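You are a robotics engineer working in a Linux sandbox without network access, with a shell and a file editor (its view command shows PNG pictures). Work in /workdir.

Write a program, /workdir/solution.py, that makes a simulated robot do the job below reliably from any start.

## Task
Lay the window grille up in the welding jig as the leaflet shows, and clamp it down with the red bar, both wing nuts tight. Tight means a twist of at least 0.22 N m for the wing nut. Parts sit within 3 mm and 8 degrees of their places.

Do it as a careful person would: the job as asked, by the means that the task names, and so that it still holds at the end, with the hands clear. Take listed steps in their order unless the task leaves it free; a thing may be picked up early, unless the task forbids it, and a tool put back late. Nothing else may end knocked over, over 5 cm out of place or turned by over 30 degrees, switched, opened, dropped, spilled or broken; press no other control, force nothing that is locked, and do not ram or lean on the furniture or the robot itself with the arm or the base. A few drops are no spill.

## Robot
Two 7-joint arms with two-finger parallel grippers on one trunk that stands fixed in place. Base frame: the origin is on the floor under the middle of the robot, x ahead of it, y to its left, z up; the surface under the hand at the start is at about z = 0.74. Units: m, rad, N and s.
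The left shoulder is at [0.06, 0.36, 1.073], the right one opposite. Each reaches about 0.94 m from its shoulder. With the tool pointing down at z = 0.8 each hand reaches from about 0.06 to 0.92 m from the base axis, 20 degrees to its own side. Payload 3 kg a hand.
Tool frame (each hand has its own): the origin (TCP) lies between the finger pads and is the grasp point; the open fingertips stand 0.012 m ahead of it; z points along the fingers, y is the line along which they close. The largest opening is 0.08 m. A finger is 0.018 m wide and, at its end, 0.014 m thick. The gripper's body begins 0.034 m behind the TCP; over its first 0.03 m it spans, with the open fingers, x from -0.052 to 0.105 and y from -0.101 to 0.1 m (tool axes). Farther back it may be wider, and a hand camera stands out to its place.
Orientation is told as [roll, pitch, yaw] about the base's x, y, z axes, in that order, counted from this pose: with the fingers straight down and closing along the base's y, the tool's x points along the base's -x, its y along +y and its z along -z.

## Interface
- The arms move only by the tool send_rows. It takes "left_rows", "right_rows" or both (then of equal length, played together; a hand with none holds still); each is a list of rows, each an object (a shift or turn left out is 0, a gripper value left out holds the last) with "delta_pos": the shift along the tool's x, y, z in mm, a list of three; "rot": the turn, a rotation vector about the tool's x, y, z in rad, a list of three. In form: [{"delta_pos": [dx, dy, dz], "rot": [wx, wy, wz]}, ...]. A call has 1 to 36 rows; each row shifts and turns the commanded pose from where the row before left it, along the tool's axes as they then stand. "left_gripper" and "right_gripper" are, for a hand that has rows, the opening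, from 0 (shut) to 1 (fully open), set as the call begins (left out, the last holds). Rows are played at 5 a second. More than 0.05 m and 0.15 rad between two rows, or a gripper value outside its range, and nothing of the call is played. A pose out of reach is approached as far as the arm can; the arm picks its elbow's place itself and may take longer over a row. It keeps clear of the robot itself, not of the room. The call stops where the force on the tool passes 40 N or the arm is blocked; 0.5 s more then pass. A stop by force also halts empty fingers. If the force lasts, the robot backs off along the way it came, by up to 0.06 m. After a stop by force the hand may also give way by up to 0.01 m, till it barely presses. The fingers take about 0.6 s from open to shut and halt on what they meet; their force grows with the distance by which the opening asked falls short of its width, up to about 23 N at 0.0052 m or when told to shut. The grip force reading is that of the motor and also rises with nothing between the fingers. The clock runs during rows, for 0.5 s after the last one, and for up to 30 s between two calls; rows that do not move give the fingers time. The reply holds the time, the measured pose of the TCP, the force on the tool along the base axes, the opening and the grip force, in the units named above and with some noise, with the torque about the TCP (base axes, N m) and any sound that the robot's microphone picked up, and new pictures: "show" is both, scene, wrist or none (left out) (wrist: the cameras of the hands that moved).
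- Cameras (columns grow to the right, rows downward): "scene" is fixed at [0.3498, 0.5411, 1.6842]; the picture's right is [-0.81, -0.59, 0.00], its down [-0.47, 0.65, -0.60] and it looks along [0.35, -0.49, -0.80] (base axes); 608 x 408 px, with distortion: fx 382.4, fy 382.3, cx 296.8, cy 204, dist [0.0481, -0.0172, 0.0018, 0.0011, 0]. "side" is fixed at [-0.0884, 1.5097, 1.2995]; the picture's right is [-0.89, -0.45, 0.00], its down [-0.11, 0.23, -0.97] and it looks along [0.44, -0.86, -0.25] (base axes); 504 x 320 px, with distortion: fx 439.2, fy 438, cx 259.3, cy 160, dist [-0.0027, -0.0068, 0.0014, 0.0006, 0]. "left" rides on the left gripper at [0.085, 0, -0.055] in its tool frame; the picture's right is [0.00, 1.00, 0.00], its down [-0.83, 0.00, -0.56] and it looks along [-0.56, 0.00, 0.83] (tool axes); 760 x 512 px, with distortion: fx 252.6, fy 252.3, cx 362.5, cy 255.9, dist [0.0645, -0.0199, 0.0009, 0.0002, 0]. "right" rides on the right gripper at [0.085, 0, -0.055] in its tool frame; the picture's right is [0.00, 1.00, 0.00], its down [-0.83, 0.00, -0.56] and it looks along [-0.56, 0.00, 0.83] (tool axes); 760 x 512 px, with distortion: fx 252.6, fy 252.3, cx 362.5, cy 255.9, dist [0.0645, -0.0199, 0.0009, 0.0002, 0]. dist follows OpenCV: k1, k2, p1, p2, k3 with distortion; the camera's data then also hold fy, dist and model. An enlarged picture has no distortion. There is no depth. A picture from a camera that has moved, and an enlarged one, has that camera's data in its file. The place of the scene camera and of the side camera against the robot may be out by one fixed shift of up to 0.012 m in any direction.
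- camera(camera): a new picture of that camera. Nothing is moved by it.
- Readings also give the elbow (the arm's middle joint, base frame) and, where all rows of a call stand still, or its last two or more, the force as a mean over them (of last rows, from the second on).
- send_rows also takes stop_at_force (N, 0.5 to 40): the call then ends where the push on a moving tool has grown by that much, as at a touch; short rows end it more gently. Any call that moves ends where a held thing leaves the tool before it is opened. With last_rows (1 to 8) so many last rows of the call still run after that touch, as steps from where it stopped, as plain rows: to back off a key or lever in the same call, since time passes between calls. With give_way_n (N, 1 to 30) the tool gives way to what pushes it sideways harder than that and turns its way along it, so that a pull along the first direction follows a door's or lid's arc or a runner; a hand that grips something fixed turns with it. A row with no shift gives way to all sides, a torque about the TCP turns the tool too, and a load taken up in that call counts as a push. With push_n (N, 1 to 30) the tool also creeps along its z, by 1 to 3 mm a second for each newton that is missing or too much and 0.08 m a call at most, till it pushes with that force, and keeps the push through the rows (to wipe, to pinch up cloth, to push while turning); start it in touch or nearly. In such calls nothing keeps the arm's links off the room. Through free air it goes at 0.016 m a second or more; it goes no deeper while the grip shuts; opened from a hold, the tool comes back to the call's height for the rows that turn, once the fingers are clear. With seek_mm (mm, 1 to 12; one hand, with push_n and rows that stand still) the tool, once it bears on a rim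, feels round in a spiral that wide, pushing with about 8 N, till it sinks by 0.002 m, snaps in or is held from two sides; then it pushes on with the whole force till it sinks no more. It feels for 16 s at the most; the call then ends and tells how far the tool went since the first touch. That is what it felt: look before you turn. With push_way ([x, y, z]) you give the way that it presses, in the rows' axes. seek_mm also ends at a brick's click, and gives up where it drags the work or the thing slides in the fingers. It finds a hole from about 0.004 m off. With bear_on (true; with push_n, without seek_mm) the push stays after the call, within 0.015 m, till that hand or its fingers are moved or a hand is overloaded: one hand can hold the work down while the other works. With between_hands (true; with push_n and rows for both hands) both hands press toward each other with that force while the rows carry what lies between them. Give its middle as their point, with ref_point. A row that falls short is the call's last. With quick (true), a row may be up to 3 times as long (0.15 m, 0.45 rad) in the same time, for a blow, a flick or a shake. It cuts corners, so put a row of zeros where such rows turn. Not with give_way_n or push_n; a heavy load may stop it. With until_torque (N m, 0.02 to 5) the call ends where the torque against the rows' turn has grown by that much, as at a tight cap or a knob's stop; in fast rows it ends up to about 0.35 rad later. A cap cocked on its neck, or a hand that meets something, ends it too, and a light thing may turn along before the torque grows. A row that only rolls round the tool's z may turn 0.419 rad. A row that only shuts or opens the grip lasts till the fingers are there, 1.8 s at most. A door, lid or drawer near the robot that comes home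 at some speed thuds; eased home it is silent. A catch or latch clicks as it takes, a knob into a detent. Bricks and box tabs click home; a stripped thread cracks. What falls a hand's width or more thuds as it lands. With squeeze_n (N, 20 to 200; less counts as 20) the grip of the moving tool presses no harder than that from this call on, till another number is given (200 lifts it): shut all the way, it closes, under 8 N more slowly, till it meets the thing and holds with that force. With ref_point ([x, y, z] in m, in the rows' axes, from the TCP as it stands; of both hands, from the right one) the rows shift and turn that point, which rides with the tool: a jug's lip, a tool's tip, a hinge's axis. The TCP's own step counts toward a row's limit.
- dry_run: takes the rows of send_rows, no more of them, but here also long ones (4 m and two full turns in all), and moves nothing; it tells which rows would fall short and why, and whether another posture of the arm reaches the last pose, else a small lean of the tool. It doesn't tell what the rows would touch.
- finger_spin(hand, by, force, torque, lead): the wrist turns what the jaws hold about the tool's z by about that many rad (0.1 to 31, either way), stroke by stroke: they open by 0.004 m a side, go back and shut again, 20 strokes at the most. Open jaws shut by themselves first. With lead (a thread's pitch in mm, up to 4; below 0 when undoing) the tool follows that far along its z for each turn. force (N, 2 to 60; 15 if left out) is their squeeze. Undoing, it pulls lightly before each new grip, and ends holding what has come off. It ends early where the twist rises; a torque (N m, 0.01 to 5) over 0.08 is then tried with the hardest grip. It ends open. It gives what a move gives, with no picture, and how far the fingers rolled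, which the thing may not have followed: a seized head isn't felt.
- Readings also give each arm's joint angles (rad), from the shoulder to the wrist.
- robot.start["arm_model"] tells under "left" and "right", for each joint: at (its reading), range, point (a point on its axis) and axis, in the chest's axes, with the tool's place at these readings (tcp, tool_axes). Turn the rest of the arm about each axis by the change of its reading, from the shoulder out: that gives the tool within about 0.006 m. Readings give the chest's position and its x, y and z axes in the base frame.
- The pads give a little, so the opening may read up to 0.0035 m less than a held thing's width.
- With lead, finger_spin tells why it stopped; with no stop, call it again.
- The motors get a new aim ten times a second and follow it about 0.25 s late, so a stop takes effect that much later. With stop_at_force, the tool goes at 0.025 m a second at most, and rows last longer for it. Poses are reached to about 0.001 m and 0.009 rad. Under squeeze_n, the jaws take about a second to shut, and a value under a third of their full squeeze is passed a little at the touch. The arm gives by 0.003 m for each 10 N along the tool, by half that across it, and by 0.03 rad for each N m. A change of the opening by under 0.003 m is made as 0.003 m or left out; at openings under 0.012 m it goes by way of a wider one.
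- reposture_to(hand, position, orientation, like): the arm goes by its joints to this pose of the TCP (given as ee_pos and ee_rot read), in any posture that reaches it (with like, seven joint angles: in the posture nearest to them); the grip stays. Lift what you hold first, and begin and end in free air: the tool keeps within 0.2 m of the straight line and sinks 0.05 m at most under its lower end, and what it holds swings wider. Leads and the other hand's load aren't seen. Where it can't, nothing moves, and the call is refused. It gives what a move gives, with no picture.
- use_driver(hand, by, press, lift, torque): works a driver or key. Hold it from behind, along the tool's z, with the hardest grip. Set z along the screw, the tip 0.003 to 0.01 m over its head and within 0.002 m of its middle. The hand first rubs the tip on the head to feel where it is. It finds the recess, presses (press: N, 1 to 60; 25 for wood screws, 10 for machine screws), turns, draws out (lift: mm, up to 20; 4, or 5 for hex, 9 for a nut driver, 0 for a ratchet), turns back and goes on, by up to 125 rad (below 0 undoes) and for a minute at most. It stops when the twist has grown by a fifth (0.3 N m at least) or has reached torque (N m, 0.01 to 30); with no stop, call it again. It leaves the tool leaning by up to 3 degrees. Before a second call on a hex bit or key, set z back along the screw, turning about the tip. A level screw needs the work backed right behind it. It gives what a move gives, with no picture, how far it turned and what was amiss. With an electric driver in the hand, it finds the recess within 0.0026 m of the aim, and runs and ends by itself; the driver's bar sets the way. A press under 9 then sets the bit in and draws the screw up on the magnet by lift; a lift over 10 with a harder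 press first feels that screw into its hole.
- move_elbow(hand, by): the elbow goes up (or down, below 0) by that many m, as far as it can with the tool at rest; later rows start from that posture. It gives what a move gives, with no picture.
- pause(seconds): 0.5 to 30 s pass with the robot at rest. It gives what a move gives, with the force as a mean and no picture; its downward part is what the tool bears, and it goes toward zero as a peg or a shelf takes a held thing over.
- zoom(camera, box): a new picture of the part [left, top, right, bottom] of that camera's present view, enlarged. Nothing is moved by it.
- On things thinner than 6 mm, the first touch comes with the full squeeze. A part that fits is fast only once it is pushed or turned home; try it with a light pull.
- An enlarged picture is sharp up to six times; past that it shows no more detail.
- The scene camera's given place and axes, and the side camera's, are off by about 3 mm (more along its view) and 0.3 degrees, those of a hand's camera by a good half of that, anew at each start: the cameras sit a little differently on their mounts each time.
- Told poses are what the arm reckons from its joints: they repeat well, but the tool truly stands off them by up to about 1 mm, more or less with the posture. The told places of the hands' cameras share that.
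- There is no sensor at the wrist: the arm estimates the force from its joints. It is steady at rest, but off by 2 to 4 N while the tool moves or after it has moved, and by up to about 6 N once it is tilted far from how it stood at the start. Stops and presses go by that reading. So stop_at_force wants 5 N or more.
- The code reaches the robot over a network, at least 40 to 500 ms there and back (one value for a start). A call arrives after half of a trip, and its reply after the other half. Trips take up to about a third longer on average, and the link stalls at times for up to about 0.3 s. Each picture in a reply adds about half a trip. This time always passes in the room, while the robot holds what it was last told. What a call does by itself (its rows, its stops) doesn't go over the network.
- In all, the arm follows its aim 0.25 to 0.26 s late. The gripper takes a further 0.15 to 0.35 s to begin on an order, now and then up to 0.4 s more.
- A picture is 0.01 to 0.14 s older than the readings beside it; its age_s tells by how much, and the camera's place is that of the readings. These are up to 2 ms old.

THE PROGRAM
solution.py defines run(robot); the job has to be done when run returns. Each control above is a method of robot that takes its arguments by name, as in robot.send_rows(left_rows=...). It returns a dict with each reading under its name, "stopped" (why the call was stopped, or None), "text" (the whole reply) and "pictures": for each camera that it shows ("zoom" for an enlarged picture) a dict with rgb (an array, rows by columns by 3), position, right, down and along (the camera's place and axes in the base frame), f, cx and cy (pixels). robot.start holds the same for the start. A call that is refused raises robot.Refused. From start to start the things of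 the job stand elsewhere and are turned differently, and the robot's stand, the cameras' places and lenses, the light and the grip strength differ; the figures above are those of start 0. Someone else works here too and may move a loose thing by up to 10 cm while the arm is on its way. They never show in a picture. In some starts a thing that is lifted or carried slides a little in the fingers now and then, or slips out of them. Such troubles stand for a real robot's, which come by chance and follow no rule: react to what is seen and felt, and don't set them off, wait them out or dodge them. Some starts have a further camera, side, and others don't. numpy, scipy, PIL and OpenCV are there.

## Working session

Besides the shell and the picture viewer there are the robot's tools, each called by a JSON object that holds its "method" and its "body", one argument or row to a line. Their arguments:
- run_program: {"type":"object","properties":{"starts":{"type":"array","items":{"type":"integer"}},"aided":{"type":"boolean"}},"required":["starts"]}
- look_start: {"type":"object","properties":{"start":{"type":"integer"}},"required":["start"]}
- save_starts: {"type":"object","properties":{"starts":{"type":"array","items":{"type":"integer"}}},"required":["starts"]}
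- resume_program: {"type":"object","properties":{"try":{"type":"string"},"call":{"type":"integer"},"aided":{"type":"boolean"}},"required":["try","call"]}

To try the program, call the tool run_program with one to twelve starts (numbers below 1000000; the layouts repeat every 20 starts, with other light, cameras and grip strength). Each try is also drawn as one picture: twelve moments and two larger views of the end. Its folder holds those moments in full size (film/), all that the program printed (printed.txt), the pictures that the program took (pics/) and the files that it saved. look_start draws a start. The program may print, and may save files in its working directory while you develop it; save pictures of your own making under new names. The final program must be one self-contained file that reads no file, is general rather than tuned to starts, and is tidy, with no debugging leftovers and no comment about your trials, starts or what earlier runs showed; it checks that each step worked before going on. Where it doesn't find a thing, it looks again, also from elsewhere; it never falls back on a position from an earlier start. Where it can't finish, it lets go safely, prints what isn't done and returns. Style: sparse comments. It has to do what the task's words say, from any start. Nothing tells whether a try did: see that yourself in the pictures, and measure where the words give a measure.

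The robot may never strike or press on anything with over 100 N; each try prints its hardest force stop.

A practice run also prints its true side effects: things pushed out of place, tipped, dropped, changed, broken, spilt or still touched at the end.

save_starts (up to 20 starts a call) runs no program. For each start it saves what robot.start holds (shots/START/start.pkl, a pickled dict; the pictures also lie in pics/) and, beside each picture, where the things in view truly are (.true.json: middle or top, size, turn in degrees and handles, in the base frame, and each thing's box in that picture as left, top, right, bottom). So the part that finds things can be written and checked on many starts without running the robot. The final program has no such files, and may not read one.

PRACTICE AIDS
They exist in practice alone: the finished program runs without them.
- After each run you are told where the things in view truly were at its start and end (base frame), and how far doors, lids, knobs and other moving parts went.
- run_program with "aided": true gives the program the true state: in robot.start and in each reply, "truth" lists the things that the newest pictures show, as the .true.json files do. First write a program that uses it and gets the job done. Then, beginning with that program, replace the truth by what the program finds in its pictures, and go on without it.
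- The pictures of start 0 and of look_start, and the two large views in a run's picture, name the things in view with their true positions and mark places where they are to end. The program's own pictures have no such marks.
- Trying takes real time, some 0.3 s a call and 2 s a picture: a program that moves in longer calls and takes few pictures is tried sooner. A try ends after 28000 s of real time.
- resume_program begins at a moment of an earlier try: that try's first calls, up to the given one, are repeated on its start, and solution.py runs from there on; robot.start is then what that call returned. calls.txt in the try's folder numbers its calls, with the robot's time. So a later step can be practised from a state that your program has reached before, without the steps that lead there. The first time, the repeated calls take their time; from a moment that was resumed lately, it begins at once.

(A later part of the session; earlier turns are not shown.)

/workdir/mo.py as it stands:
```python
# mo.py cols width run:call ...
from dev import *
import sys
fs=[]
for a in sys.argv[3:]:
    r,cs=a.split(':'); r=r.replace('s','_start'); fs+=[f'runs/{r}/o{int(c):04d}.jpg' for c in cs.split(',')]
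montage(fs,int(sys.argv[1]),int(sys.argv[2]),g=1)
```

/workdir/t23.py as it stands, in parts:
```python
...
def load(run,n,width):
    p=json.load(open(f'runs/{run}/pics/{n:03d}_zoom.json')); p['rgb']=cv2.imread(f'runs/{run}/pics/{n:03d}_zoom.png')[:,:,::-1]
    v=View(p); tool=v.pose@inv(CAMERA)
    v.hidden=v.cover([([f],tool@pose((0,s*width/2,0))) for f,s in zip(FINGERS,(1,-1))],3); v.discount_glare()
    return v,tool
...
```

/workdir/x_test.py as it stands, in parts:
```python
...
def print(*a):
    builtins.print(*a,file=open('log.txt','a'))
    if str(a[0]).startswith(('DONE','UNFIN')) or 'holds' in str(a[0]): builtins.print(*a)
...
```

{"method": "run_program", "body": {
  "starts": [206,216,209,201,213]
}}

```text
start 206: the program ran to its end; ended at 1348 s after 494 calls; force stops 0; side effects: none; picture: runs/050_start206/film.png
truly, at the start (base frame, m): long rail middle [0.775, 0.351, 0.756], turned -90.0 degrees; long rail middle [0.775, 0.387, 0.756], turned -90.0 degrees; plain bar middle [0.775, 0.279, 0.756], turned -90.0 degrees; plain bar middle [0.775, 0.315, 0.756], turned -90.0 degrees; twisted bar middle [0.775, 0.207, 0.756], turned -90.0 degrees; twisted bar middle [0.775, 0.243, 0.756], turned -90.0 degrees; iron scroll middle [0.873, -0.185, 0.756], turned -90.0 degrees; iron scroll middle [0.901, -0.273, 0.756], turned 66.0 degrees; iron scroll middle [0.87, -0.415, 0.754], turned 174.0 degrees; iron scroll middle [0.744, -0.182, 0.756], turned 180.0 degrees; iron ring middle [0.773, -0.271, 0.756], turned -90.0 degrees; iron ring middle [0.74, -0.415, 0.753], turned 167.0 degrees; brass diamond middle [0.547, -0.401, 0.746], turned 30.0 degrees; brass spear tip middle [0.479, -0.284, 0.746], turned -57.0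 degrees; brass spear tip middle [0.603, -0.261, 0.751], turned -8.0 degrees; clamp bar middle [0.775, 0.427, 0.754], turned -90.0 degrees
truly, at the end (base frame, m): long rail middle [0.848, 0.024, 0.762], turned -180.0 degrees; long rail middle [0.666, 0.025, 0.762], turned 180.0 degrees; plain bar middle [0.756, 0.129, 0.762], turned -90.0 degrees; plain bar middle [0.757, -0.079, 0.762], turned -90.0 degrees; twisted bar middle [0.757, -0.01, 0.762], turned -90.0 degrees; twisted bar middle [0.757, 0.06, 0.762], turned -90.0 degrees; iron scroll middle [0.715, -0.044, 0.762], turned 90.0 degrees; iron scroll middle [0.799, 0.095, 0.762], turned -90.0 degrees; iron scroll middle [0.715, 0.094, 0.762], turned -90.0 degrees; iron scroll middle [0.799, -0.044, 0.762], turned 90.0 degrees; iron ring middle [0.813, 0.024, 0.762], turned -162.0 degrees; iron ring middle [0.7, 0.024, 0.762], turned 65.0 degrees; brass diamond middle [0.756, 0.025, 0.762], turned 0.0 degrees; brass spear tip middle [0.874, -0.01, 0.762], turned -91.0 degrees; brass spear tip middle [0.874, 0.059, 0.762], turned -90.0 degrees; clamp bar middle [0.757, 0.025, 0.772], turned -180.0 degrees
the right wing nut holds 0.49 N m
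the left wing nut holds 0.99 N m
DONE 494 mishaps 1 elbow 0.137 cpu 80

start 216: the program ran to its end; ended at 1376 s after 509 calls; force stops 0; side effects: none; picture: runs/050_start216/film.png
truly, at the start (base frame, m): long rail middle [0.775, 0.351, 0.756], turned -90.0 degrees; long rail middle [0.775, 0.387, 0.756], turned -90.0 degrees; plain bar middle [0.775, 0.279, 0.756], turned -90.0 degrees; plain bar middle [0.867, 0.313, 0.756], turned 93.0 degrees; twisted bar middle [0.775, 0.207, 0.756], turned -90.0 degrees; twisted bar middle [0.775, 0.243, 0.756], turned -90.0 degrees; iron scroll middle [0.873, -0.185, 0.756], turned -90.0 degrees; iron scroll middle [0.925, -0.271, 0.756], turned -96.0 degrees; iron scroll middle [0.895, -0.382, 0.756], turned 134.0 degrees; iron scroll middle [0.759, -0.185, 0.756], turned -90.0 degrees; iron ring middle [0.773, -0.271, 0.756], turned -90.0 degrees; iron ring middle [0.773, -0.357, 0.756], turned -90.0 degrees; brass diamond middle [0.486, -0.257, 0.746], turned -122.0 degrees; brass spear tip middle [0.692, -0.284, 0.756], turned -52.0 degrees; brass spear tip middle [0.608, -0.174, 0.752], turned -22.0 degrees; clamp bar middle [0.775, 0.427, 0.754], turned -90.0 degrees
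truly, at the end (base frame, m): long rail middle [0.847, 0.025, 0.762], turned 180.0 degrees; long rail middle [0.666, 0.026, 0.762], turned 180.0 degrees; plain bar middle [0.756, -0.079, 0.762], turned -90.0 degrees; plain bar middle [0.757, 0.129, 0.762], turned 90.0 degrees; twisted bar middle [0.757, 0.06, 0.762], turned -90.0 degrees; twisted bar middle [0.757, -0.01, 0.762], turned -90.0 degrees; iron scroll middle [0.714, -0.044, 0.762], turned 90.0 degrees; iron scroll middle [0.714, 0.094, 0.762], turned -90.0 degrees; iron scroll middle [0.799, 0.094, 0.762], turned -90.0 degrees; iron scroll middle [0.799, -0.044, 0.762], turned 90.0 degrees; iron ring middle [0.7, 0.025, 0.762], turned 160.0 degrees; iron ring middle [0.813, 0.025, 0.762], turned -38.0 degrees; brass diamond middle [0.757, 0.025, 0.762], turned -179.0 degrees; brass spear tip middle [0.874, -0.009, 0.762], turned -90.0 degrees; brass spear tip middle [0.874, 0.059, 0.762], turned -90.0 degrees; clamp bar middle [0.757, 0.026, 0.772], turned 180.0 degrees
the right wing nut holds 0.45 N m
the left wing nut holds 0.77 N m
DONE 509 mishaps 6 elbow 0.178 cpu 88

start 209: the program ran to its end; ended at 1571 s after 561 calls; force stops 0; side effects: none; picture: runs/050_start209/film.png
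truly, at the start (base frame, m): long rail middle [0.746, 0.294, 0.756], turned 95.0 degrees; long rail middle [0.775, 0.337, 0.756], turned -90.0 degrees; plain bar middle [0.775, 0.229, 0.756], turned -90.0 degrees; plain bar middle [0.8, 0.419, 0.746], turned -90.0 degrees; twisted bar middle [0.775, 0.157, 0.756], turned -90.0 degrees; twisted bar middle [0.775, 0.193, 0.756], turned -90.0 degrees; iron scroll middle [0.873, -0.235, 0.756], turned -90.0 degrees; iron scroll middle [0.912, -0.342, 0.756], turned 128.0 degrees; iron scroll middle [0.907, -0.463, 0.754], turned 4.0 degrees; iron scroll middle [0.759, -0.235, 0.756], turned -90.0 degrees; iron ring middle [0.773, -0.321, 0.756], turned -90.0 degrees; iron ring middle [0.806, -0.444, 0.756], turned 15.0 degrees; brass diamond middle [0.551, -0.152, 0.746], turned -112.0 degrees; brass spear tip middle [0.606, -0.376, 0.751], turned -16.0 degrees; brass spear tip middle [0.569, -0.238, 0.746], turned 114.0 degrees; clamp bar middle [0.775, 0.377, 0.754], turned -90.0 degrees
truly, at the end (base frame, m): long rail middle [0.665, -0.025, 0.762], turned 0.0 degrees; long rail middle [0.847, -0.025, 0.762], turned -180.0 degrees; plain bar middle [0.755, -0.129, 0.762], turned 90.0 degrees; plain bar middle [0.756, 0.079, 0.762], turned -90.0 degrees; twisted bar middle [0.756, -0.06, 0.762], turned 90.0 degrees; twisted bar middle [0.755, 0.01, 0.762], turned -90.0 degrees; iron scroll middle [0.713, -0.095, 0.762], turned 90.0 degrees; iron scroll middle [0.798, 0.044, 0.762], turned -90.0 degrees; iron scroll middle [0.714, 0.044, 0.762], turned -90.0 degrees; iron scroll middle [0.798, -0.095, 0.762], turned 90.0 degrees; iron ring middle [0.7, -0.026, 0.762], turned -134.0 degrees; iron ring middle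 [0.813, -0.026, 0.762], turned -20.0 degrees; brass diamond middle [0.756, -0.026, 0.762], turned -91.0 degrees; brass spear tip middle [0.873, 0.009, 0.762], turned -90.0 degrees; brass spear tip middle [0.874, -0.06, 0.762], turned -89.0 degrees; clamp bar middle [0.756, -0.025, 0.772], turned 180.0 degrees
the right wing nut holds 0.48 N m
the left wing nut holds 0.91 N m
DONE 561 mishaps 3 elbow 0.161 cpu 121

start 201: the program ran to its end; ended at 1434 s after 583 calls; force stops 0; side effects: none; picture: runs/050_start201/film.png
truly, at the start (base frame, m): long rail middle [0.675, 0.401, 0.756], turned -90.0 degrees; long rail middle [0.675, 0.437, 0.756], turned -90.0 degrees; plain bar middle [0.675, 0.329, 0.756], turned -90.0 degrees; plain bar middle [0.675, 0.365, 0.756], turned -90.0 degrees; twisted bar middle [0.675, 0.257, 0.756], turned -90.0 degrees; twisted bar middle [0.675, 0.293, 0.756], turned -90.0 degrees; iron scroll middle [0.773, -0.135, 0.756], turned -90.0 degrees; iron scroll middle [0.773, -0.221, 0.756], turned -90.0 degrees; iron scroll middle [0.754, -0.331, 0.756], turned -163.0 degrees; iron scroll middle [0.659, -0.135, 0.756], turned -90.0 degrees; iron ring middle [0.673, -0.221, 0.756], turned -90.0 degrees; iron ring middle [0.673, -0.307, 0.756], turned -90.0 degrees; brass diamond middle [0.527, -0.12, 0.756], turned 11.0 degrees; brass spear tip middle [0.567, -0.329, 0.756], turned -112.0 degrees; brass spear tip middle [0.421, -0.255, 0.746], turned -20.0 degrees; clamp bar middle [0.675, 0.477, 0.754], turned -90.0 degrees
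truly, at the end (base frame, m): long rail middle [0.748, 0.074, 0.762], turned 180.0 degrees; long rail middle [0.567, 0.075, 0.762], turned -180.0 degrees; plain bar middle [0.658, -0.029, 0.762], turned -90.0 degrees; plain bar middle [0.657, 0.178, 0.762], turned -90.0 degrees; twisted bar middle [0.657, 0.109, 0.762], turned -90.0 degrees; twisted bar middle [0.657, 0.039, 0.762], turned -90.0 degrees; iron scroll middle [0.699, 0.143, 0.762], turned -90.0 degrees; iron scroll middle [0.699, 0.005, 0.762], turned 90.0 degrees; iron scroll middle [0.615, 0.005, 0.762], turned 90.0 degrees; iron scroll middle [0.615, 0.143, 0.762], turned -90.0 degrees; iron ring middle [0.601, 0.074, 0.762], turned -168.0 degrees; iron ring middle [0.713, 0.074, 0.762], turned -127.0 degrees; brass diamond middle [0.657, 0.074, 0.762], turned 90.0 degrees; brass spear tip middle [0.775, 0.04, 0.762], turned -90.0 degrees; brass spear tip middle [0.775, 0.109, 0.762], turned -90.0 degrees; clamp bar middle [0.44, -0.007, 0.744], turned -170.0 degrees
UNFINISHED 583 Unfinished('a clamp bar would not go into its place')

start 213: the program ran to its end; ended at 1432 s after 469 calls; force stops 0; side effects: none; picture: runs/050_start213/film.png
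truly, at the start (base frame, m): long rail middle [0.718, 0.425, 0.746], turned 92.0 degrees; long rail middle [0.725, 0.337, 0.756], turned -90.0 degrees; plain bar middle [0.725, 0.229, 0.756], turned -90.0 degrees; plain bar middle [0.789, 0.27, 0.756], turned -92.0 degrees; twisted bar middle [0.725, 0.157, 0.756], turned -90.0 degrees; twisted bar middle [0.725, 0.193, 0.756], turned -90.0 degrees; iron scroll middle [0.823, -0.235, 0.756], turned -90.0 degrees; iron scroll middle [0.823, -0.321, 0.756], turned -90.0 degrees; iron scroll middle [0.888, -0.423, 0.755], turned 126.0 degrees; iron scroll middle [0.709, -0.235, 0.756], turned -90.0 degrees; iron ring middle [0.71, -0.332, 0.756], turned 84.0 degrees; iron ring middle [0.757, -0.461, 0.754], turned 84.0 degrees; brass diamond middle [0.467, -0.148, 0.746], turned -63.0 degrees; brass spear tip middle [0.606, -0.355, 0.756], turned -177.0 degrees; brass spear tip middle [0.551, -0.304, 0.75], turned 41.0 degrees; clamp bar middle [0.725, 0.377, 0.754], turned -90.0 degrees
truly, at the end (base frame, m): long rail middle [0.616, -0.025, 0.762], turned 0.0 degrees; long rail middle [0.797, -0.025, 0.762], turned 180.0 degrees; plain bar middle [0.706, 0.079, 0.762], turned -90.0 degrees; plain bar middle [0.707, -0.129, 0.762], turned -90.0 degrees; twisted bar middle [0.707, 0.01, 0.762], turned -90.0 degrees; twisted bar middle [0.707, -0.06, 0.762], turned -90.0 degrees; iron scroll middle [0.749, 0.044, 0.762], turned -90.0 degrees; iron scroll middle [0.749, -0.094, 0.762], turned 90.0 degrees; iron scroll middle [0.665, 0.045, 0.762], turned -90.0 degrees; iron scroll middle [0.664, -0.095, 0.762], turned 90.0 degrees; iron ring middle [0.763, -0.025, 0.762], turned 47.0 degrees; iron ring middle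 [0.651, -0.025, 0.762], turned -17.0 degrees; brass diamond middle [0.707, -0.025, 0.762], turned -90.0 degrees; brass spear tip middle [0.824, -0.06, 0.762], turned -90.0 degrees; brass spear tip middle [0.824, 0.01, 0.762], turned -90.0 degrees; clamp bar middle [0.707, -0.025, 0.772], turned 180.0 degrees
the right wing nut holds 0.67 N m
the left wing nut holds 0.69 N m
DONE 469 mishaps 2 elbow 0.188 cpu 90
```

```bash
cd /workdir; awk '/== 15 clamp/{f=1} f' runs/050_start201/log.txt | cut -c1-220 | head -150
```

```text
#307 == 15 clamp bar cpu57 mem431
  #307 pick l c2.5 at[675.3 475.9 752.7] t0 g-42/90/22 o34 tcp10 p0 roll0 sl157 to [656.2  73.7]
  #309 again 0.98 [0.8 0.4 0.1][ 0.  -0.  -0.1] 
  #312 grip 21.9
    #314 ! ['stopped in row 13 (left hand): the held thing left the tool']
the clamp bar slipped out of the fingers; trying again
  #316 observe cl96 wi86/t123 wi75/t19
  #316 pick l c2.5 at[661.4 303.5 752.8] t0 g42/90/22 o34 tcp10 p0 roll0 sl157 to [656.2  73.7]
  #318 again 0.41 [-16.8  13.4   0.1][-0.  -0.   0.9] 
the clamp bar is not where it was; trying again
  #320 observe cl96 wi86/t123 wi75/t19
  #320 pick l c2.5 at[637.3 350.7 752.8] t0 g42/90/22 o34 tcp10 p0 roll0 sl157 to [656.2  73.7]
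  #322 again 0.97 [-0.2  0.1  0.2][-0.  -0.   0.1] 
  #325 grip 21.9
    #327 ! ['stopped in row 11 (left hand): the held thing left the tool']
the clamp bar slipped out of the fingers; trying again
  #329 observe cl92 wi86/t123 wi75/t19
  #329 look_for 0.92[628.6 231.8 758.8]t0 
  #329 pick l c2.3 at[628.6 231.8 758.8] t0 g42/90/22 o34 tcp9 p0 roll0 sl157 to [656.2  73.7]
  #331 again 0.74 [-1.1  0.9  0. ][ 0.   0.  -0.4] 
  #334 grip 22.2
    #336 ! ['stopped in row 7 (left hand): the held thing left the tool']
the clamp bar slipped out of the fingers; trying again
  #338 observe cl89 wi86/t123 wi75/t19
  #338 look_for 0.89[631.5 229.2 758.8]t0 
  #338 pick l c2.3 at[631.5 229.2 758.8] t0 g42/90/22 o34 tcp9 p0 roll0 sl157 to [656.2  73.7]
  #340 again 0.85 [-1.9  0.2 -1.4][-11.1   0.6  -0. ] 
the clamp bar needs another grip; trying again
  #340 pick l c2.9 at[629.6 229.4 757.4] t11 g42/90/22 o30 tcp11 p0 roll0 sl157 to [656.2  73.7]
  #342 again 0.97 [-0.2 -0.3  0.4][-1.  -0.5 -0. ] 
  #345 grip 21.8
    #347 ! ['stopped in row 18 (left hand): the held thing left the tool']
the clamp bar slipped out of the fingers; trying again
  #349 observe wi86/t123 wi75/t19
  #351 look_for 0.90[644.5  89.4 770.1]t6 
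  #351 pick r c1.0 at[644.5  89.4 770.1] t6 g0/90/22 o34 tcp12 p-5 roll0 sl287 to [438.7  -6.3]
  #354 again 0.98 [-0.2  0.4  1.1][-0.5  6.3 -0.1] 
  #357 grip 21.8
  #364 observe cl96 wi86/t123 wi75/t19
  #367 observe cl96 wi86/t123 wi75/t19
  #370 reposture [-0.  -0.3  0.   2.6  0.   0.8 -0. ]
  #372 observe cl96 wi89/t123 wi82/t19
  #374 observe cl96 wi89/t123 wi82/t19
  #374 pick r c2.5 at[438.5  -6.6 742.8] t0 g-42/90/22 o34 tcp10 p-0 roll0 sl88 to [656.2  73.7]
  #376 again 0.98 [ 0.4  0.6 -0.3][-0.  0.  0.] 
  #379 grip 21.9
  #382 track 0.32 [0.1 3.5 3.4][-2.5 -0.1 -0.1]
  #382 track 0.14 [ -0.1 -20.   -0. ][-0.  -0.  -0.4]
the clamp bar does not lie in the fingers as it should; trying again
  #388 observe cl97 wi89/t123 wi82/t19
  #388 pick r c2.4 at[438.2  -7.9 743.1] t0 g-42/90/22 o34 tcp9 p-0 roll0 sl88 to [656.2  73.7]
  #390 again 0.96 [ 0.5  1.  -0.4][-0.   0.   0.1] 
  #393 grip 21.9
  #396 track 0.41 [0.  0.3 2.3][-4.8  0.2 -0.1]
  #396 track 0.22 [  0.2 -15.8  -0.1][ 0.   0.  -0.2]
the clamp bar does not lie in the fingers as it should; trying again
  #402 observe cl98 wi89/t123 wi82/t19
  #402 pick r c2.4 at[438.2  -8.1 743. ] t0 g-42/90/22 o34 tcp9 p-0 roll0 sl88 to [656.2  73.7]
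  #404 again 0.99 [ 0.1  0.7 -0.2][-0. -0.  0.] 
  #407 grip 21.9
  #410 track 0.94 [ 0.1 -0.1 -4.5][-6.5  0.1  0. ]
  #410 track 0.56 [ -0.8 -12.7  -0. ][-0.  -0.   0.5]
  #412 track 0.43 [-0.2  0.   1.6][-3.   0.   0.1]
  #412 track 0.28 [  0.3 -18.2  -0.1][ 0.   0.  -0.1]
the clamp bar does not lie in the fingers as it should; trying again
  #418 observe cl97 wi89/t123 wi82/t19
  #418 pick r c2.5 at[438.4  -7.2 742.8] t0 g-42/90/22 o34 tcp10 p0 roll0 sl88 to [656.2  73.7]
  #420 again 0.99 [ 0.3  1.2 -0.1][-0. -0. -0.] 
  #423 grip 21.9
  #426 track 0.52 [0.3 1.2 3.8][-3.7  0.2 -0.2]
  #426 track 0.44 [-0.6  1.4  0. ][-0.  -0.   0.2]
the clamp bar does not lie in the fingers as it should; trying again
    #428 ! ['stopped in row 5 (right hand): touch']
  #432 observe cl97 wi89/t123 wi82/t19
  #432 pick r c2.4 at[438.1  -6.  743.1] t0 g-42/90/22 o34 tcp9 p0 roll0 sl88 to [656.2  73.7]
  #434 again 0.92 [ 0.4  0.1 -0.5][-0.  0.  0.] 
  #437 grip 21.9
  #440 track 0.56 [ 0.2 -1.   2.6][-3.9 -0.1 -0.1]
  #440 track 0.39 [ 0.4 -0.7  0. ][-0.  -0.  -0.2]
the clamp bar does not lie in the fingers as it should; trying again
    #442 ! ['stopped in row 5 (right hand): touch']
  #446 observe cl97 wi89/t123 wi82/t19
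  #446 pick r c2.4 at[437.6  -8.7 743. ] t0 g-42/90/22 o34 tcp9 p-0 roll0 sl88 to [656.2  73.7]
  #448 again 0.97 [ 0.8  1.1 -0.3][-0.  0.  0.] 
  #451 grip 21.9
  #454 track 0.52 [-0.   0.2  2.7][-4.3  0.2 -0.1]
  #454 track 0.29 [ -0.2 -13.9  -0.1][ 0.  -0.   0.2]
the clamp bar does not lie in the fingers as it should; trying again
    #456 ! ['stopped in row 4 (right hand): the held thing left the tool']
  #460 observe cl97 wi89/t123 wi82/t19
  #460 pick r c2.4 at[438.8  -8.  743. ] t0 g-42/90/22 o34 tcp10 p-0 roll0 sl88 to [656.2  73.7]
  #462 again 0.98 [ 0.7  0.8 -0.1][-0.  0. -0.] 
  #465 grip 21.9
  #468 track 0.50 [0.  0.7 2.5][-5.9  0.3 -0.1]
  #468 track 0.18 [ -0.2 -13.9  -0. ][-0.  -0.   0.1]
the clamp bar does not lie in the fingers as it should; trying again
  #474 observe cl97 wi89/t123 wi82/t19
  #474 pick r c2.4 at[438.5  -5.4 743.1] t0 g-42/90/22 o34 tcp9 p-0 roll0 sl88 to [656.2  73.7]
  #476 again 0.99 [-0.1  1.4 -0.4][-0.  -0.   0.1] 
  #479 grip 21.9
  #482 track 0.49 [-0.1  0.2  2. ][-4.4 -0.   0. ]
  #482 track 0.25 [  0.  -15.2  -0.1][ 0.   0.  -0.1]
the clamp bar does not lie in the fingers as it should; trying again
  #488 observe cl96 wi89/t123 wi82/t19
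  #491 observe cl96 wi89/t123 wi82/t19
  #494 observe cl96 wi83/t123 wi62
  #496 observe cl96 wi83/t123 wi62
  #496 pick r c2.5 at[438.8  -6.1 742.9] t0 g-42/90/22 o34 tcp10 p-0 roll0 sl88 to [656.2  73.7]
  #498 again 0.98 [ 0.4  0.2 -0.1][-0.  0. -0.] 
  #501 grip 21.9
  #504 track 0.52 [-0.  -0.1  2.6][-5.1 -0.1  0.1]
  #504 track 0.25 [  0.4 -20.   -0.1][ 0.   0.  -0.2]
the clamp bar does not lie in the fingers as it should; trying again
    #505 ! ['stopped in row 16 (right hand): the held thing left the tool']
the clamp bar slipped out of the fingers; trying again
  #507 observe cl96 wi82/t123 wi75/t15
  #507 pick l c2.5 at[437.7  -4.6 742.9] t0 g42/90/22 o34 tcp10 p-0 roll0 sl157 to [656.2  73.7]
  #510 again 0.99 [0.6 0.2 0.2][-0.  -0.   0.2] 
  #513 grip 21.8
  #516 track 0.48 [-0.1 -2.5 -0.2][ 4.8 -0.1 -0.1]
  #516 track 0.28 [ 0.3 15.2 -0.1][0.  0.  1.1]
the clamp bar does not lie in the fingers as it should; trying again
    #518 ! ['stopped in row 6 (left hand): touch']
  #523 observe cl96 wi82/t123 wi75/t15
  #523 pick r c2.4 at[439.   -9.2 743. ] t0 g-42/90/22 o34 tcp9 p0 roll0 sl88 to [656.2  73.7]
  #525 again 0.99 [ 0.1  1.3 -0.4][-0.  0.  0.] 
  #528 grip 21.9
  #531 track 0.47 [ 0.   1.  -1.7][-4.1 -0.1  0. ]
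  #531 track 0.41 [ 0.2  1.2 -0. ][ 0.  -0.  -0.2]
the clamp bar does not lie in the fingers as it should; trying again
    #532 ! ['stopped in row 16 (right hand): the held thing left the tool']
the clamp bar slipped out of the fingers; trying again
  #534 observe cl96 wi86/t18 wi80/t123
  #534 pick l c2.4 at[437.6  -7.  743. ] t0 g42/90/22 o34 tcp10 p-0 roll0 sl157 to [656.2  73.7]
  #537 again 0.98 [0.1 2.  0.2][-0. -0. -0.] 
  #540 grip 21.8
  #543 track 0.97 [ 0.1  0.6 -3.8][4.4 0.1 0. ]
  #543 track 0.53 [0.7 0.3 0. ][0.  0.  0.4]
  #545 track 0.94 [-0.  0. -1.][ 0.8 -0.  -0. ]
  #545 track 0.92 [0.1 0.  0. ][ 0. -0.  0.]
    #547 ! ['stopped in row 8 (left hand): touch']
    #549 ! ['stopped in row 5 (left hand): touch']
    #551 ! ['stopped in row 4 (left hand): touch']
    #553 ! ['stopped in row 4 (left hand): touch']
  #553 lower False [-0.   0.1 16.9][-0.3 -0.2  0.1] F[-3.5, 0.1, -1.9] w23.4 partz 33.2
the clamp bar did not go over the stud; trying again
  #560 observe cl96 wi91/t18 wi80/t123
  #560 pick r c2.5 at[441.8 -11.8 742.9] t0 g-42/90/22 o34 tcp10 p0 roll0 sl88 to [656.2  73.7]
  #562 again 0.98 [0.1 1.  0.2][-0.  0.  0.] 
  #565 grip 21.9
```

```bash
cd /workdir; for f in runs/03[0-3]*/log.txt runs/04[4-9]*/log.txt runs/050*/log.txt; do echo "$f: $(awk '/== 15 clamp/{f=1;next} /== 16/{f=0} f' $f | grep -E 'pick|track|slipped|lower' | sed -E 's/ +#[0-9]+ //; s/ at\[[^]]*\]//; s/ o[0-9]+ tcp.*//; s/track ([0-9.]+) \[[^]]*\]\[ *([-0-9.]+).*/T\2/; s/lower (True|False).*/\1/; s/the clamp bar slipped.*/SLIP/' | head -14 | tr '\n' ' ')"; done | cut -c6-230
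```

```text
030_start103/log.txt: 
030_start104/log.txt: pick l c2.5 t0 g42/90/22 T0.4 T0. T0.4 T0. True T-0. T1.2 
030_start105/log.txt: pick l c2.5 t0 g42/90/22 T0.6 T0. True T-0. T1.5 
030_start108/log.txt: pick l c2.5 t0 g42/90/22 T-0. T0. T-0.1 T0. True T0. T0.9 
030_start110/log.txt: 
030_start111/log.txt: pick l c2.5 t0 g-42/90/22 T0.1 T0. T0.4 T0. True T-0. T1.6 
031_start112/log.txt: pick l c2.5 t0 g42/90/22 pick l c2.3 t7 g42/90/22 pick l c3.3 t0 g42/90/22 pick l c0.5 t7 g6/90/22 pick l c0.7 t2 g-6/90/22 pick l c3.3 t8 g42/90/22 pick l c2.5 t14 g42/90/22 T0.8 T0. T0.7 T0. True T0. T
031_start118/log.txt: 
032_start120/log.txt: pick l c2.5 t0 g42/90/22 T4.9 T0. T1.1 T0. True T0. T1.5 
032_start121/log.txt: pick l c2.5 t0 g42/90/22 T0.1 T0. T0.3 T0. True T0. T1.5 
032_start122/log.txt: 
032_start126/log.txt: pick l c2.5 t0 g-42/90/22 T0.4 T0. T0.3 T0. True T-0. T-0.4 T-0. T-0. T-0.4 T-0.9 pick l c2.2 t1 g42/90/22 T0.8 
032_start127/log.txt: pick l c2.5 t0 g-42/90/22 T0.3 T0. T0.1 T0. True T-0. T1.5 
032_start129/log.txt: pick l c2.5 t0 g-42/90/22 T0.2 T0. T0.3 T0. True T-0. T-0.2 
033_start133/log.txt: pick l c2.5 t0 g42/90/22 T0.2 T0. T-0.1 T0. True T-0. T0.2 
033_start134/log.txt: pick l c2.5 t0 g42/90/22 SLIP pick l c2.5 t0 g-42/90/22 T0.2 T0. T0.2 T0. True T-0. T-1.4 
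033_start135/log.txt: pick l c2.5 t0 g42/90/22 T0.2 T0. T0.5 T0. True T-0. T0.1 
033_start136/log.txt: pick l c2.5 t0 g-42/90/22 T0.6 T-0. T0.4 T-0. True T0. T-1.8 
033_start137/log.txt: pick l c2.5 t0 g42/90/22 T0.4 T0. T0.2 T0. True T-0. T0.6 
033_start139/log.txt: pick l c2.5 t0 g42/90/22 T4.1 T-0. T0.3 T-0. True T0. T0.4 
033_start142/log.txt: pick l c2.4 t0 g42/90/22 T0.6 T0. T0.4 T0. True T-0. T0.2 
044_start143/log.txt: pick l c2.5 t0 g42/90/22 T1.1 T0. T0.3 T0. True T0. T-0.6 
044_start146/log.txt: 
044_start149/log.txt: 
044_start150/log.txt: pick l c2.5 t0 g42/90/22 T0.7 T0. T0.1 T-0. True T-0. T-0.1 
044_start152/log.txt: pick l c2.5 t0 g42/90/22 T0.2 T0. T0.2 T0. True T-0. T-0.9 
044_start158/log.txt: pick l c2.5 t0 g42/90/22 T0.8 T0. T0.5 T0. True T-0. T0.5 
045_start149/log.txt: pick l c2.5 t0 g-42/90/22 T0.5 T0. T0.4 T0. True T0. T-0.7 
047_start166/log.txt: pick l c2.5 t0 g-42/90/22 T0.4 T0. T0.2 T0. True T-0. T-1.3 
047_start176/log.txt: pick l c2.5 t0 g42/90/22 T0.7 T0. T0.4 T-0. True T0. T-0.9 
048_start161/log.txt: pick l c2.5 t0 g-42/90/22 T0.2 T0. T0.1 T0. True T0. T-0.8 
048_start162/log.txt: pick l c2.5 t0 g42/90/22 T0.9 T0. T0.1 T0. True T0. T0.1 
048_start167/log.txt: pick l c2.4 t0 g42/90/22 T3.6 T0. T-0.1 T-0. True T-0. T-1.8 T-0. T0. T-1.8 T-2.3 T0. T0.1 
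048_start186/log.txt: pick l c2.5 t0 g42/90/22 T0.4 T0. T0.3 T0. True T0. T-1.3 
048_start189/log.txt: pick l c2.5 t0 g42/90/22 T0.7 T0. T0.4 T0. True T-0. T-1.3 
048_start196/log.txt: pick l c2.5 t0 g42/90/22 T0. T0. T0.1 T0. True T0. T-0.2 
049_start161/log.txt: 
050_start201/log.txt: pick l c2.5 t0 g-42/90/22 SLIP pick l c2.5 t0 g42/90/22 pick l c2.5 t0 g42/90/22 SLIP pick l c2.3 t0 g42/90/22 SLIP pick l c2.3 t0 g42/90/22 pick l c2.9 t11 g42/90/22 SLIP pick r c1.0 t6 g0/90/22 pick r 
050_start206/log.txt: pick l c2.5 t0 g-42/90/22 pick l c2.5 t0 g-42/90/22 T0.1 T0. T0.2 T0. True T-0. T-1.1 T-0. T-0. T-1.1 T-2.4 T0. 
050_start209/log.txt: pick l c2.5 t0 g42/90/22 T7.5 T0. T-3.5 T-0. pick l c2.5 t0 g42/90/22 T0.7 T0. T0.2 T0. True T0. T-0.9 
050_start213/log.txt: pick l c2.4 t0 g42/90/22 T0.3 T0. T0.1 T0. True T0. T-0.7 
050_start216/log.txt: pick l c2.5 t0 g-42/90/22 T0.2 T0. T0.6 T0. True T0. T0.1 
```

```bash
cd /workdir; grep -n "def find_held" -A32 src/25_detect.py; grep -n "def with_end_found" -A25 src/25_detect.py; grep -n "def find_again" -A25 src/25_detect.py; grep -n "def track" -A14 src/2*.py; sed -n 245,275p src/10_shapes.py
```

```text
287:def find_held(shape, tool, held, view):
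288-    """Fits a part in the fingers. A tilt is hard to tell from a shift, so it has to fit clearly better."""
289-    shifts, none = [(8 * MM, 17), (0, 1), (5 * MM, 11), (0, 1)], (0, 1)
290-    tilted = track(shape, tool @ nudges(*shifts, (10 * MM / shape.radius, 15), none) @ held, view, (2,) * 6)
291-    level = track(shape, (tool @ held)[None], view, (2, 2, 0.05, 0.05, 0.05, 2) if shape in BARS else (2,) * 6)
292-    if shape not in BARS:
293-        swivels = held @ nudges(*[none] * 5, (0.14, 5) if shape in (SCROLL, SPEAR) else none)
294-        shifted = track(shape, np.concatenate(tool @ nudges(*shifts, none, none) @ swivels[:, None]), view, (2,) * 6)
295-        level = max(shifted, level, key=lambda seen: seen.score)
296-    return level if level.score > tilted.score - (0.15 if shape in (*BARS, SPEAR) else 0.03) else tilted
297-
298-
299-def with_end_found(shape, T, view):
300-    """The bar shifted so that its nearer end lies on the first sharp edge across its top, or None."""
301-    side, xs = np.sign(apply(inv(T), view.eye)[0]), np.arange(-14, 14, 0.1) * MM
302-    points = lattice(side * (shape.high[0] + xs), np.linspace(-4, 4, 17) * MM, [shape.high[2]])
303-    pixels = view.project(apply(T, points)).reshape(len(xs), -1, 2)
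304-    profile = sample(view.log, pixels)
305-    step = norm(np.median(profile[6:] - profile[:-6], axis=1)) * view.shows(pixels[6:]).all(1)
306-    if step.max() < 0.06:
307-        return None
308-    first = (step > 0.06).argmax()
309-    return T @ pose((side * xs[3 + first + step[first:first + 7].argmax()], 0, 0))
310-
311-
312-def fit_resting(shape, T, view, jig, others=()):
313-    """Fits a part that lies somewhere; on clear, even ground it is taken to lie flat."""
314-    free = fit(shape, T, [view], (5, 5, 2, 6, 6, 10))
315-    up = max((free.pose[:3, :3] @ S[:3, :3] @ rest[2, :3] for S in shape.symmetries
316-              for rest in [np.eye(4)] + toppled(shape)), key=lambda z: z[2])
317-    level = min(heights_on_ray(shape, moved(free.pose, turn=lean_onto(up, UP)), view, jig), key=lambda U: U[2, 3])
318-    level = fit(shape, level, [view], (5, 5, 0.4, 0.02, 0.02, 10))
319-    q, own = apply(inv(jig) @ level.pose, shape.points), apply(level.pose, shape.body)
299:def with_end_found(shape, T, view):
300-    """The bar shifted so that its nearer end lies on the first sharp edge across its top, or None."""
301-    side, xs = np.sign(apply(inv(T), view.eye)[0]), np.arange(-14, 14, 0.1) * MM
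302-    points = lattice(side * (shape.high[0] + xs), np.linspace(-4, 4, 17) * MM, [shape.high[2]])
303-    pixels = view.project(apply(T, points)).reshape(len(xs), -1, 2)
304-    profile = sample(view.log, pixels)
305-    step = norm(np.median(profile[6:] - profile[:-6], axis=1)) * view.shows(pixels[6:]).all(1)
306-    if step.max() < 0.06:
307-        return None
308-    first = (step > 0.06).argmax()
309-    return T @ pose((side * xs[3 + first + step[first:first + 7].argmax()], 0, 0))
310-
311-
312-def fit_resting(shape, T, view, jig, others=()):
313-    """Fits a part that lies somewhere; on clear, even ground it is taken to lie flat."""
314-    free = fit(shape, T, [view], (5, 5, 2, 6, 6, 10))
315-    up = max((free.pose[:3, :3] @ S[:3, :3] @ rest[2, :3] for S in shape.symmetries
316-              for rest in [np.eye(4)] + toppled(shape)), key=lambda z: z[2])
317-    level = min(heights_on_ray(shape, moved(free.pose, turn=lean_onto(up, UP)), view, jig), key=lambda U: U[2, 3])
318-    level = fit(shape, level, [view], (5, 5, 0.4, 0.02, 0.02, 10))
319-    q, own = apply(inv(jig) @ level.pose, shape.points), apply(level.pose, shape.body)
320-    borne = q[:, 2].min() < ground(q.mean(0), 2 * MM) + 3 * MM
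321-    clear = outside(PLATE, q).min() > 0 and all(p.distance(own).min() > 0 for p in others)
322-    return level if level.score > free.score - (0.25 if borne and clear else 0.04 if borne else 0) else free
323-
324-
264:def find_again(part, view):
265-    """Fits a loose part in a close view. If it fits badly, it may lean otherwise or lie higher than it seemed."""
266-    shape, level = part.shape, tilt_of(part.pose) < DEG
267-    spin = (2 * MM / shape.radius, 5)
268-    steps = nudges((5 * MM, 11), (5 * MM, 11), (0, 1) if level else (2 * MM, 3), (0, 1), (0, 1), spin)
269-    seen = track(shape, about(part.pose, steps), view, (3, 3, 0.5, 0.02, 0.02, 5) if level else (3, 3, 1, 4, 4, 5))
270-    if level and seen.score > (0.72 if shape in BARS else 0.85):
271-        return seen
272-    ray = unit(part.view.eye - part.at)
273-    ranges = [[(40 if shape in SQUARE_BARS else 24) * DEG], [min(24 * DEG, 12 * MM / shape.radius)]]
274-    axes = flat(0, 0, 0, yaw_of(part.pose))[:3, :2].T * ranges
275-    steps = nudges((3 * MM, 5), (3 * MM, 5), (0, 1), (0, 1), (0, 1), (spin[0], 3))
276-    steps = np.concatenate([pose(ray * up * MM) @ steps for up in range(-4, 15, 3)])
277-    wide = max((track(shape, about(moved(part.pose, turn=tilt @ axes), steps), view, (3, 3, 2, 6, 6, 6))
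278-                for tilt in lattice(*[np.linspace(-1, 1, 5)] * 2)), key=lambda result: result.score)
279-    if wide.score > max(seen.score + 0.06, 0.76):
280-        seen = wide
281-    elif level:
282-        return seen
283-    both = fit(shape, seen.pose, [view, part.view], (5, 5, 5, 6, 6, 6))
284-    return fit(shape, both.pose, [view], (3, 3, 0.3, 1, 1, 3), (1.2, 0.7)) if both.score > 0.65 else seen
285-
286-
287-def find_held(shape, tool, held, view):
288-    """Fits a part in the fingers. A tilt is hard to tell from a shift, so it has to fit clearly better."""
289-    shifts, none = [(8 * MM, 17), (0, 1), (5 * MM, 11), (0, 1)], (0, 1)
src/25_detect.py:258:def track(shape, poses, view, sigma):
src/25_detect.py-259-    """Fits a part from the best of these poses."""
src/25_detect.py-260-    edges = edge_maps(view, round(0.6 * MM * view.scale(poses[len(poses) // 2, :3, 3])))
src/25_detect.py-261-    return fit(shape, slid(shape, best_of(shape, poses, view, edges), view, edges), [view], sigma, (1.5, 0.8, 0.5))
src/25_detect.py-262-
src/25_detect.py-263-
src/25_detect.py-264-def find_again(part, view):
src/25_detect.py-265-    """Fits a loose part in a close view. If it fits badly, it may lean otherwise or lie higher than it seemed."""
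src/25_detect.py-266-    shape, level = part.shape, tilt_of(part.pose) < DEG
src/25_detect.py-267-    spin = (2 * MM / shape.radius, 5)
src/25_detect.py-268-    steps = nudges((5 * MM, 11), (5 * MM, 11), (0, 1) if level else (2 * MM, 3), (0, 1), (0, 1), spin)
src/25_detect.py-269-    seen = track(shape, about(part.pose, steps), view, (3, 3, 0.5, 0.02, 0.02, 5) if level else (3, 3, 1, 4, 4, 5))
src/25_detect.py-270-    if level and seen.score > (0.72 if shape in BARS else 0.85):
src/25_detect.py-271-        return seen
src/25_detect.py-272-    ray = unit(part.view.eye - part.at)
SPEAR_OUTLINE = np.array([(-20, -6), (-8, -6), (0, -12), (20, 0), (0, 12), (-8, 6), (-20, 6)], float)
CLAMP_OUTLINE = mirrored([(-142, -7), (-140.8, -9.8), (-138, -11), (138, -11), (140.8, -9.8), (142, -7)])
WING = np.array([(7.5, -4), (15, -1), (20, 7), (20, 13), (17, 16), (13, 15), (7.5, 6)])
STUD_SPAN, STUD_HEIGHT = 130.1, 32
THREAD_START, FREE_RUN, THREAD_LEAD = 6.5 * MM, 7.35 * MM, 1.25 * MM

RAIL = Shape('long rail', 'iron', [bar(-109.5, 109.5, bevel=0.2)], turns(2, 4), 1.2)
PLAIN = Shape('plain bar', 'iron', [bar(-84, 84, bevel=0.2)], turns(2, 4), 1.2)
TWISTED = Shape('twisted bar', 'iron', [bar(-84, -50), bar(-50, 50, False), bar(50, 84)], turns(2, 4))
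SCROLL = Shape('scroll', 'iron', [Prism([strip(SCROLL_LINE, 3)], -6, 6)], turns(1, 1, 2), 2.5)
RING = Shape('ring', 'iron', [Prism([circle(27.6), circle(24.8)], -5.6, 5.6)], turns(24, 2))
DIAMOND = Shape('diamond', 'brass', [Prism([circle(27.6, n=4), circle(23.4, n=4)], -6, 6)], turns(4, 2), 1.5)
SPEAR = Shape('spear tip', 'brass', [Prism([SPEAR_OUTLINE], -6, 6)], turns(1, 2))
CLAMP = Shape('clamp bar', 'red', [Prism([CLAMP_OUTLINE, circle(4.5, -STUD_SPAN), circle(4.5, STUD_SPAN)], -4, 4)],
              turns(2, 2), 1.2)
NUT = Shape('wing nut', 'steel', [Prism([circle(8.85), circle(4.3)], -5.6, 5.6)]
            + [Prism([WING * [s, 1]], -2.2, 2.2, pose(turn=(np.pi / 2, 0, 0))) for s in (1, -1)], turns(2))
SQUARE_BARS = (RAIL, PLAIN, TWISTED)
BARS = (CLAMP,) + SQUARE_BARS
SHAPES = BARS + (SCROLL, RING, DIAMOND, SPEAR, NUT)

# The leaflet's steps, in order: the part and its places (x, y, z in mm, yaw in degrees) in the jig.
LEAFLET = [
    (RAIL, [(90.5, 0, 6, 90), (-90.5, 0, 6, 90)]),
    (PLAIN, [(0, -103.5, 6, 0), (0, 103.5, 6, 0)]),
    (TWISTED, [(0, -34.5, 6, 0), (0, 34.5, 6, 0)]),
    (SCROLL, [(42.2, -69, 6, 180), (-42.2, -69, 6, 180), (42.2, 69, 6, 0), (-42.2, 69, 6, 0)]),
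    (RING, [(56.3, 0, 6, 0), (-56.3, 0, 6, 0)]),
    (DIAMOND, [(0, 0, 6, 0)]),
    (SPEAR, [(117, -34.5, 6, 0), (117, 34.5, 6, 0)]),
    (CLAMP, [(0, 0, 16, 90)]),
```

```bash
cd /workdir; python mo.py 3 520 050s201:382,396,410,412,543,545; for r in 050_start201 050_start206 050_start216 050_start209 050_start213 048_start161 048_start162; do grep -m3 -o "grasp_force[^,]*" runs/$r/calls.txt | head -1; done; head -30 runs/050_start201/calls.txt | cut -c1-250
```

```text
1 0.2 s camera
2 0.8 s camera
3 4.9 s send_rows
4 8.0 s send_rows
5 8.3 s zoom
6 9.1 s zoom
7 14.7 s send_rows
8 19.6 s send_rows
9 19.9 s zoom
10 20.9 s zoom
11 25.0 s send_rows
12 25.3 s zoom
13 33.8 s send_rows
14 36.6 s send_rows
15 37.0 s zoom
16 45.2 s send_rows
17 45.6 s zoom
18 56.9 s send_rows
19 59.9 s send_rows
20 60.3 s zoom
21 62.5 s send_rows
22 64.8 s send_rows
23 67.1 s send_rows
24 69.0 s send_rows
25 74.0 s send_rows
26 74.3 s zoom
27 76.4 s send_rows
28 76.8 s zoom
29 78.8 s send_rows
30 81.6 s send_rows
```

View /workdir/v/a.png

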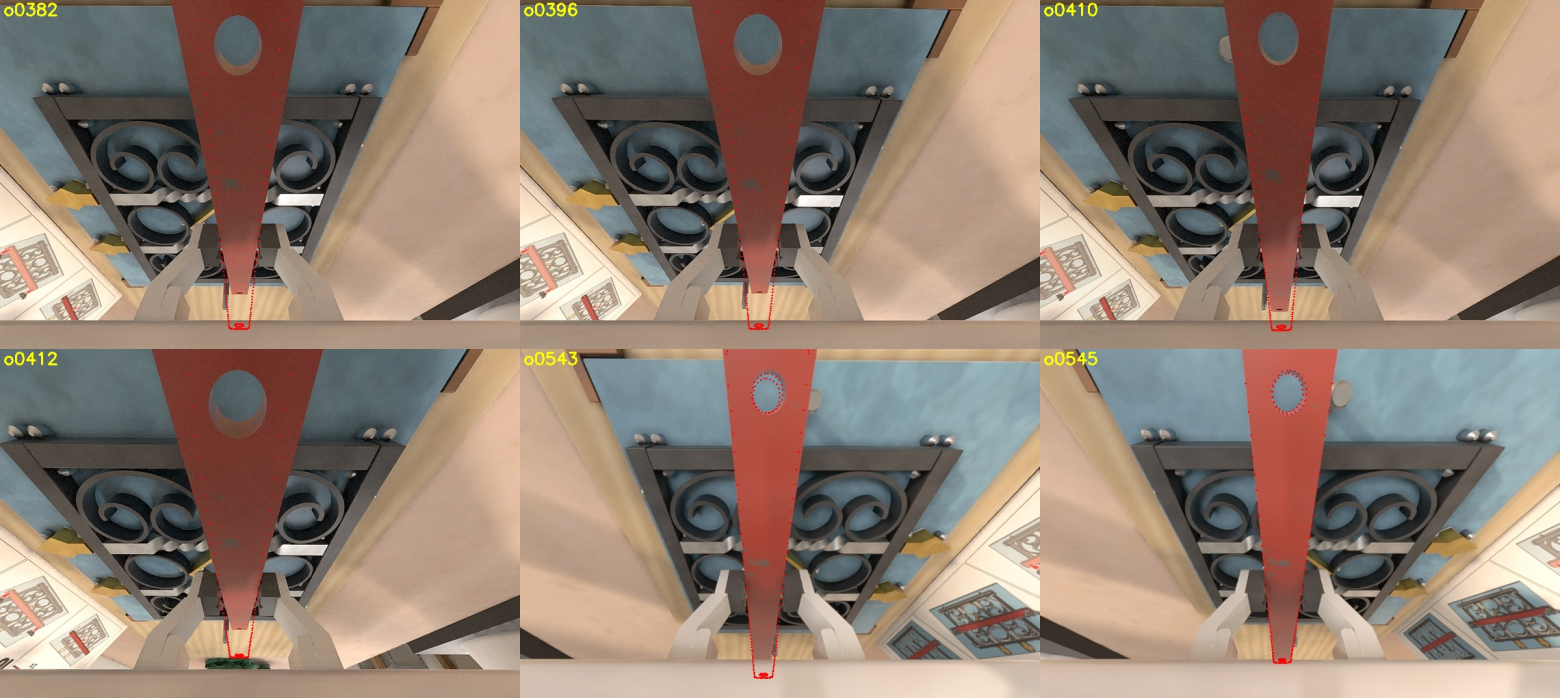

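```bash
cd /workdir; python - <<'EOF'
import pickle,glob
for f in sorted(glob.glob('shots/*/start.pkl'))[:1]:
    d=pickle.load(open(f,'rb')); print(d.keys()); print(d['text'][:1500])
EOF
python tq.py 050s201 309-316 2>&1 | cut -c1-230; cat tq.py
```

```text
dict_keys(['stopped', 'text', 'time', 'left_ee_pos', 'left_ee_rot', 'left_force', 'left_torque', 'left_width', 'left_grasp_force', 'left_joint angles', 'left_elbow', 'right_ee_pos', 'right_ee_rot', 'right_force', 'right_torque', 'right_width', 'right_grasp_force', 'right_joint angles', 'right_elbow', 'chest position', 'chest axes', 'pictures', 'arm_model'])
time: 0.0
left_ee_pos: [0.4051, 0.0649, 1.067]
left_ee_rot: [0.0, 0.0, 0.0]
left_force: [0.0, 0.0, 0.0]
left_torque: [0.0, 0.0, 0.0]
left_width: 0.0799
left_grasp_force: 0.2
left_joint angles: [0.559, -0.278, 0.141, 2.381, 0.045, 1.037, 0.672]
left_elbow: [0.047, 0.3541, 1.399]
right_ee_pos: [0.5674, -0.4057, 1.0429]
right_ee_rot: [0.0, 0.0, 0.002]
right_force: [0.0, 0.0, 0.0]
right_torque: [0.0, 0.0, 0.0]
right_width: 0.0799
right_grasp_force: 0.1
right_joint angles: [-0.112, -0.082, 0.021, 2.243, 0.002, 0.981, -0.093]
right_elbow: [0.116, -0.365, 1.3951]
chest position: [-0.0001, 0.0, 1.0731]
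chest axes: [[1.0, 0.0004, 0.0], [-0.0004, 1.0, 0.0], [0.0, 0.0, 1.0]]
Traceback (most recent call last):
  File "/workdir/tq.py", line 2, in <module>
    L={int(l.split()[0]):l for l in open(f'runs/{sys.argv[1]}/full.txt')}
                                    ~~~~^^^^^^^^^^^^^^^^^^^^^^^^^^^^^^^^
FileNotFoundError: [Errno 2] No such file or directory: 'runs/050s201/full.txt'
import re,sys,numpy as np
L={int(l.split()[0]):l for l in open(f'runs/{sys.argv[1]}/full.txt')}
for ab in sys.argv[2:]:
    a,b=map(int,ab.split('-'))
    for n in range(a,b+1):
        if n not in L: continue
        l=L[n]; v=[eval(x) for x in re.findall(r'\[[^]]*\]',l)]; w=re.findall(r'\] (0\.\d+) \[',l)
        print(n,l.split()[1][:6],l.split()[2],l.split()[3],v[0],round(v[1][2]*57.3),v[2],v[3][2],*w)
    print()
```

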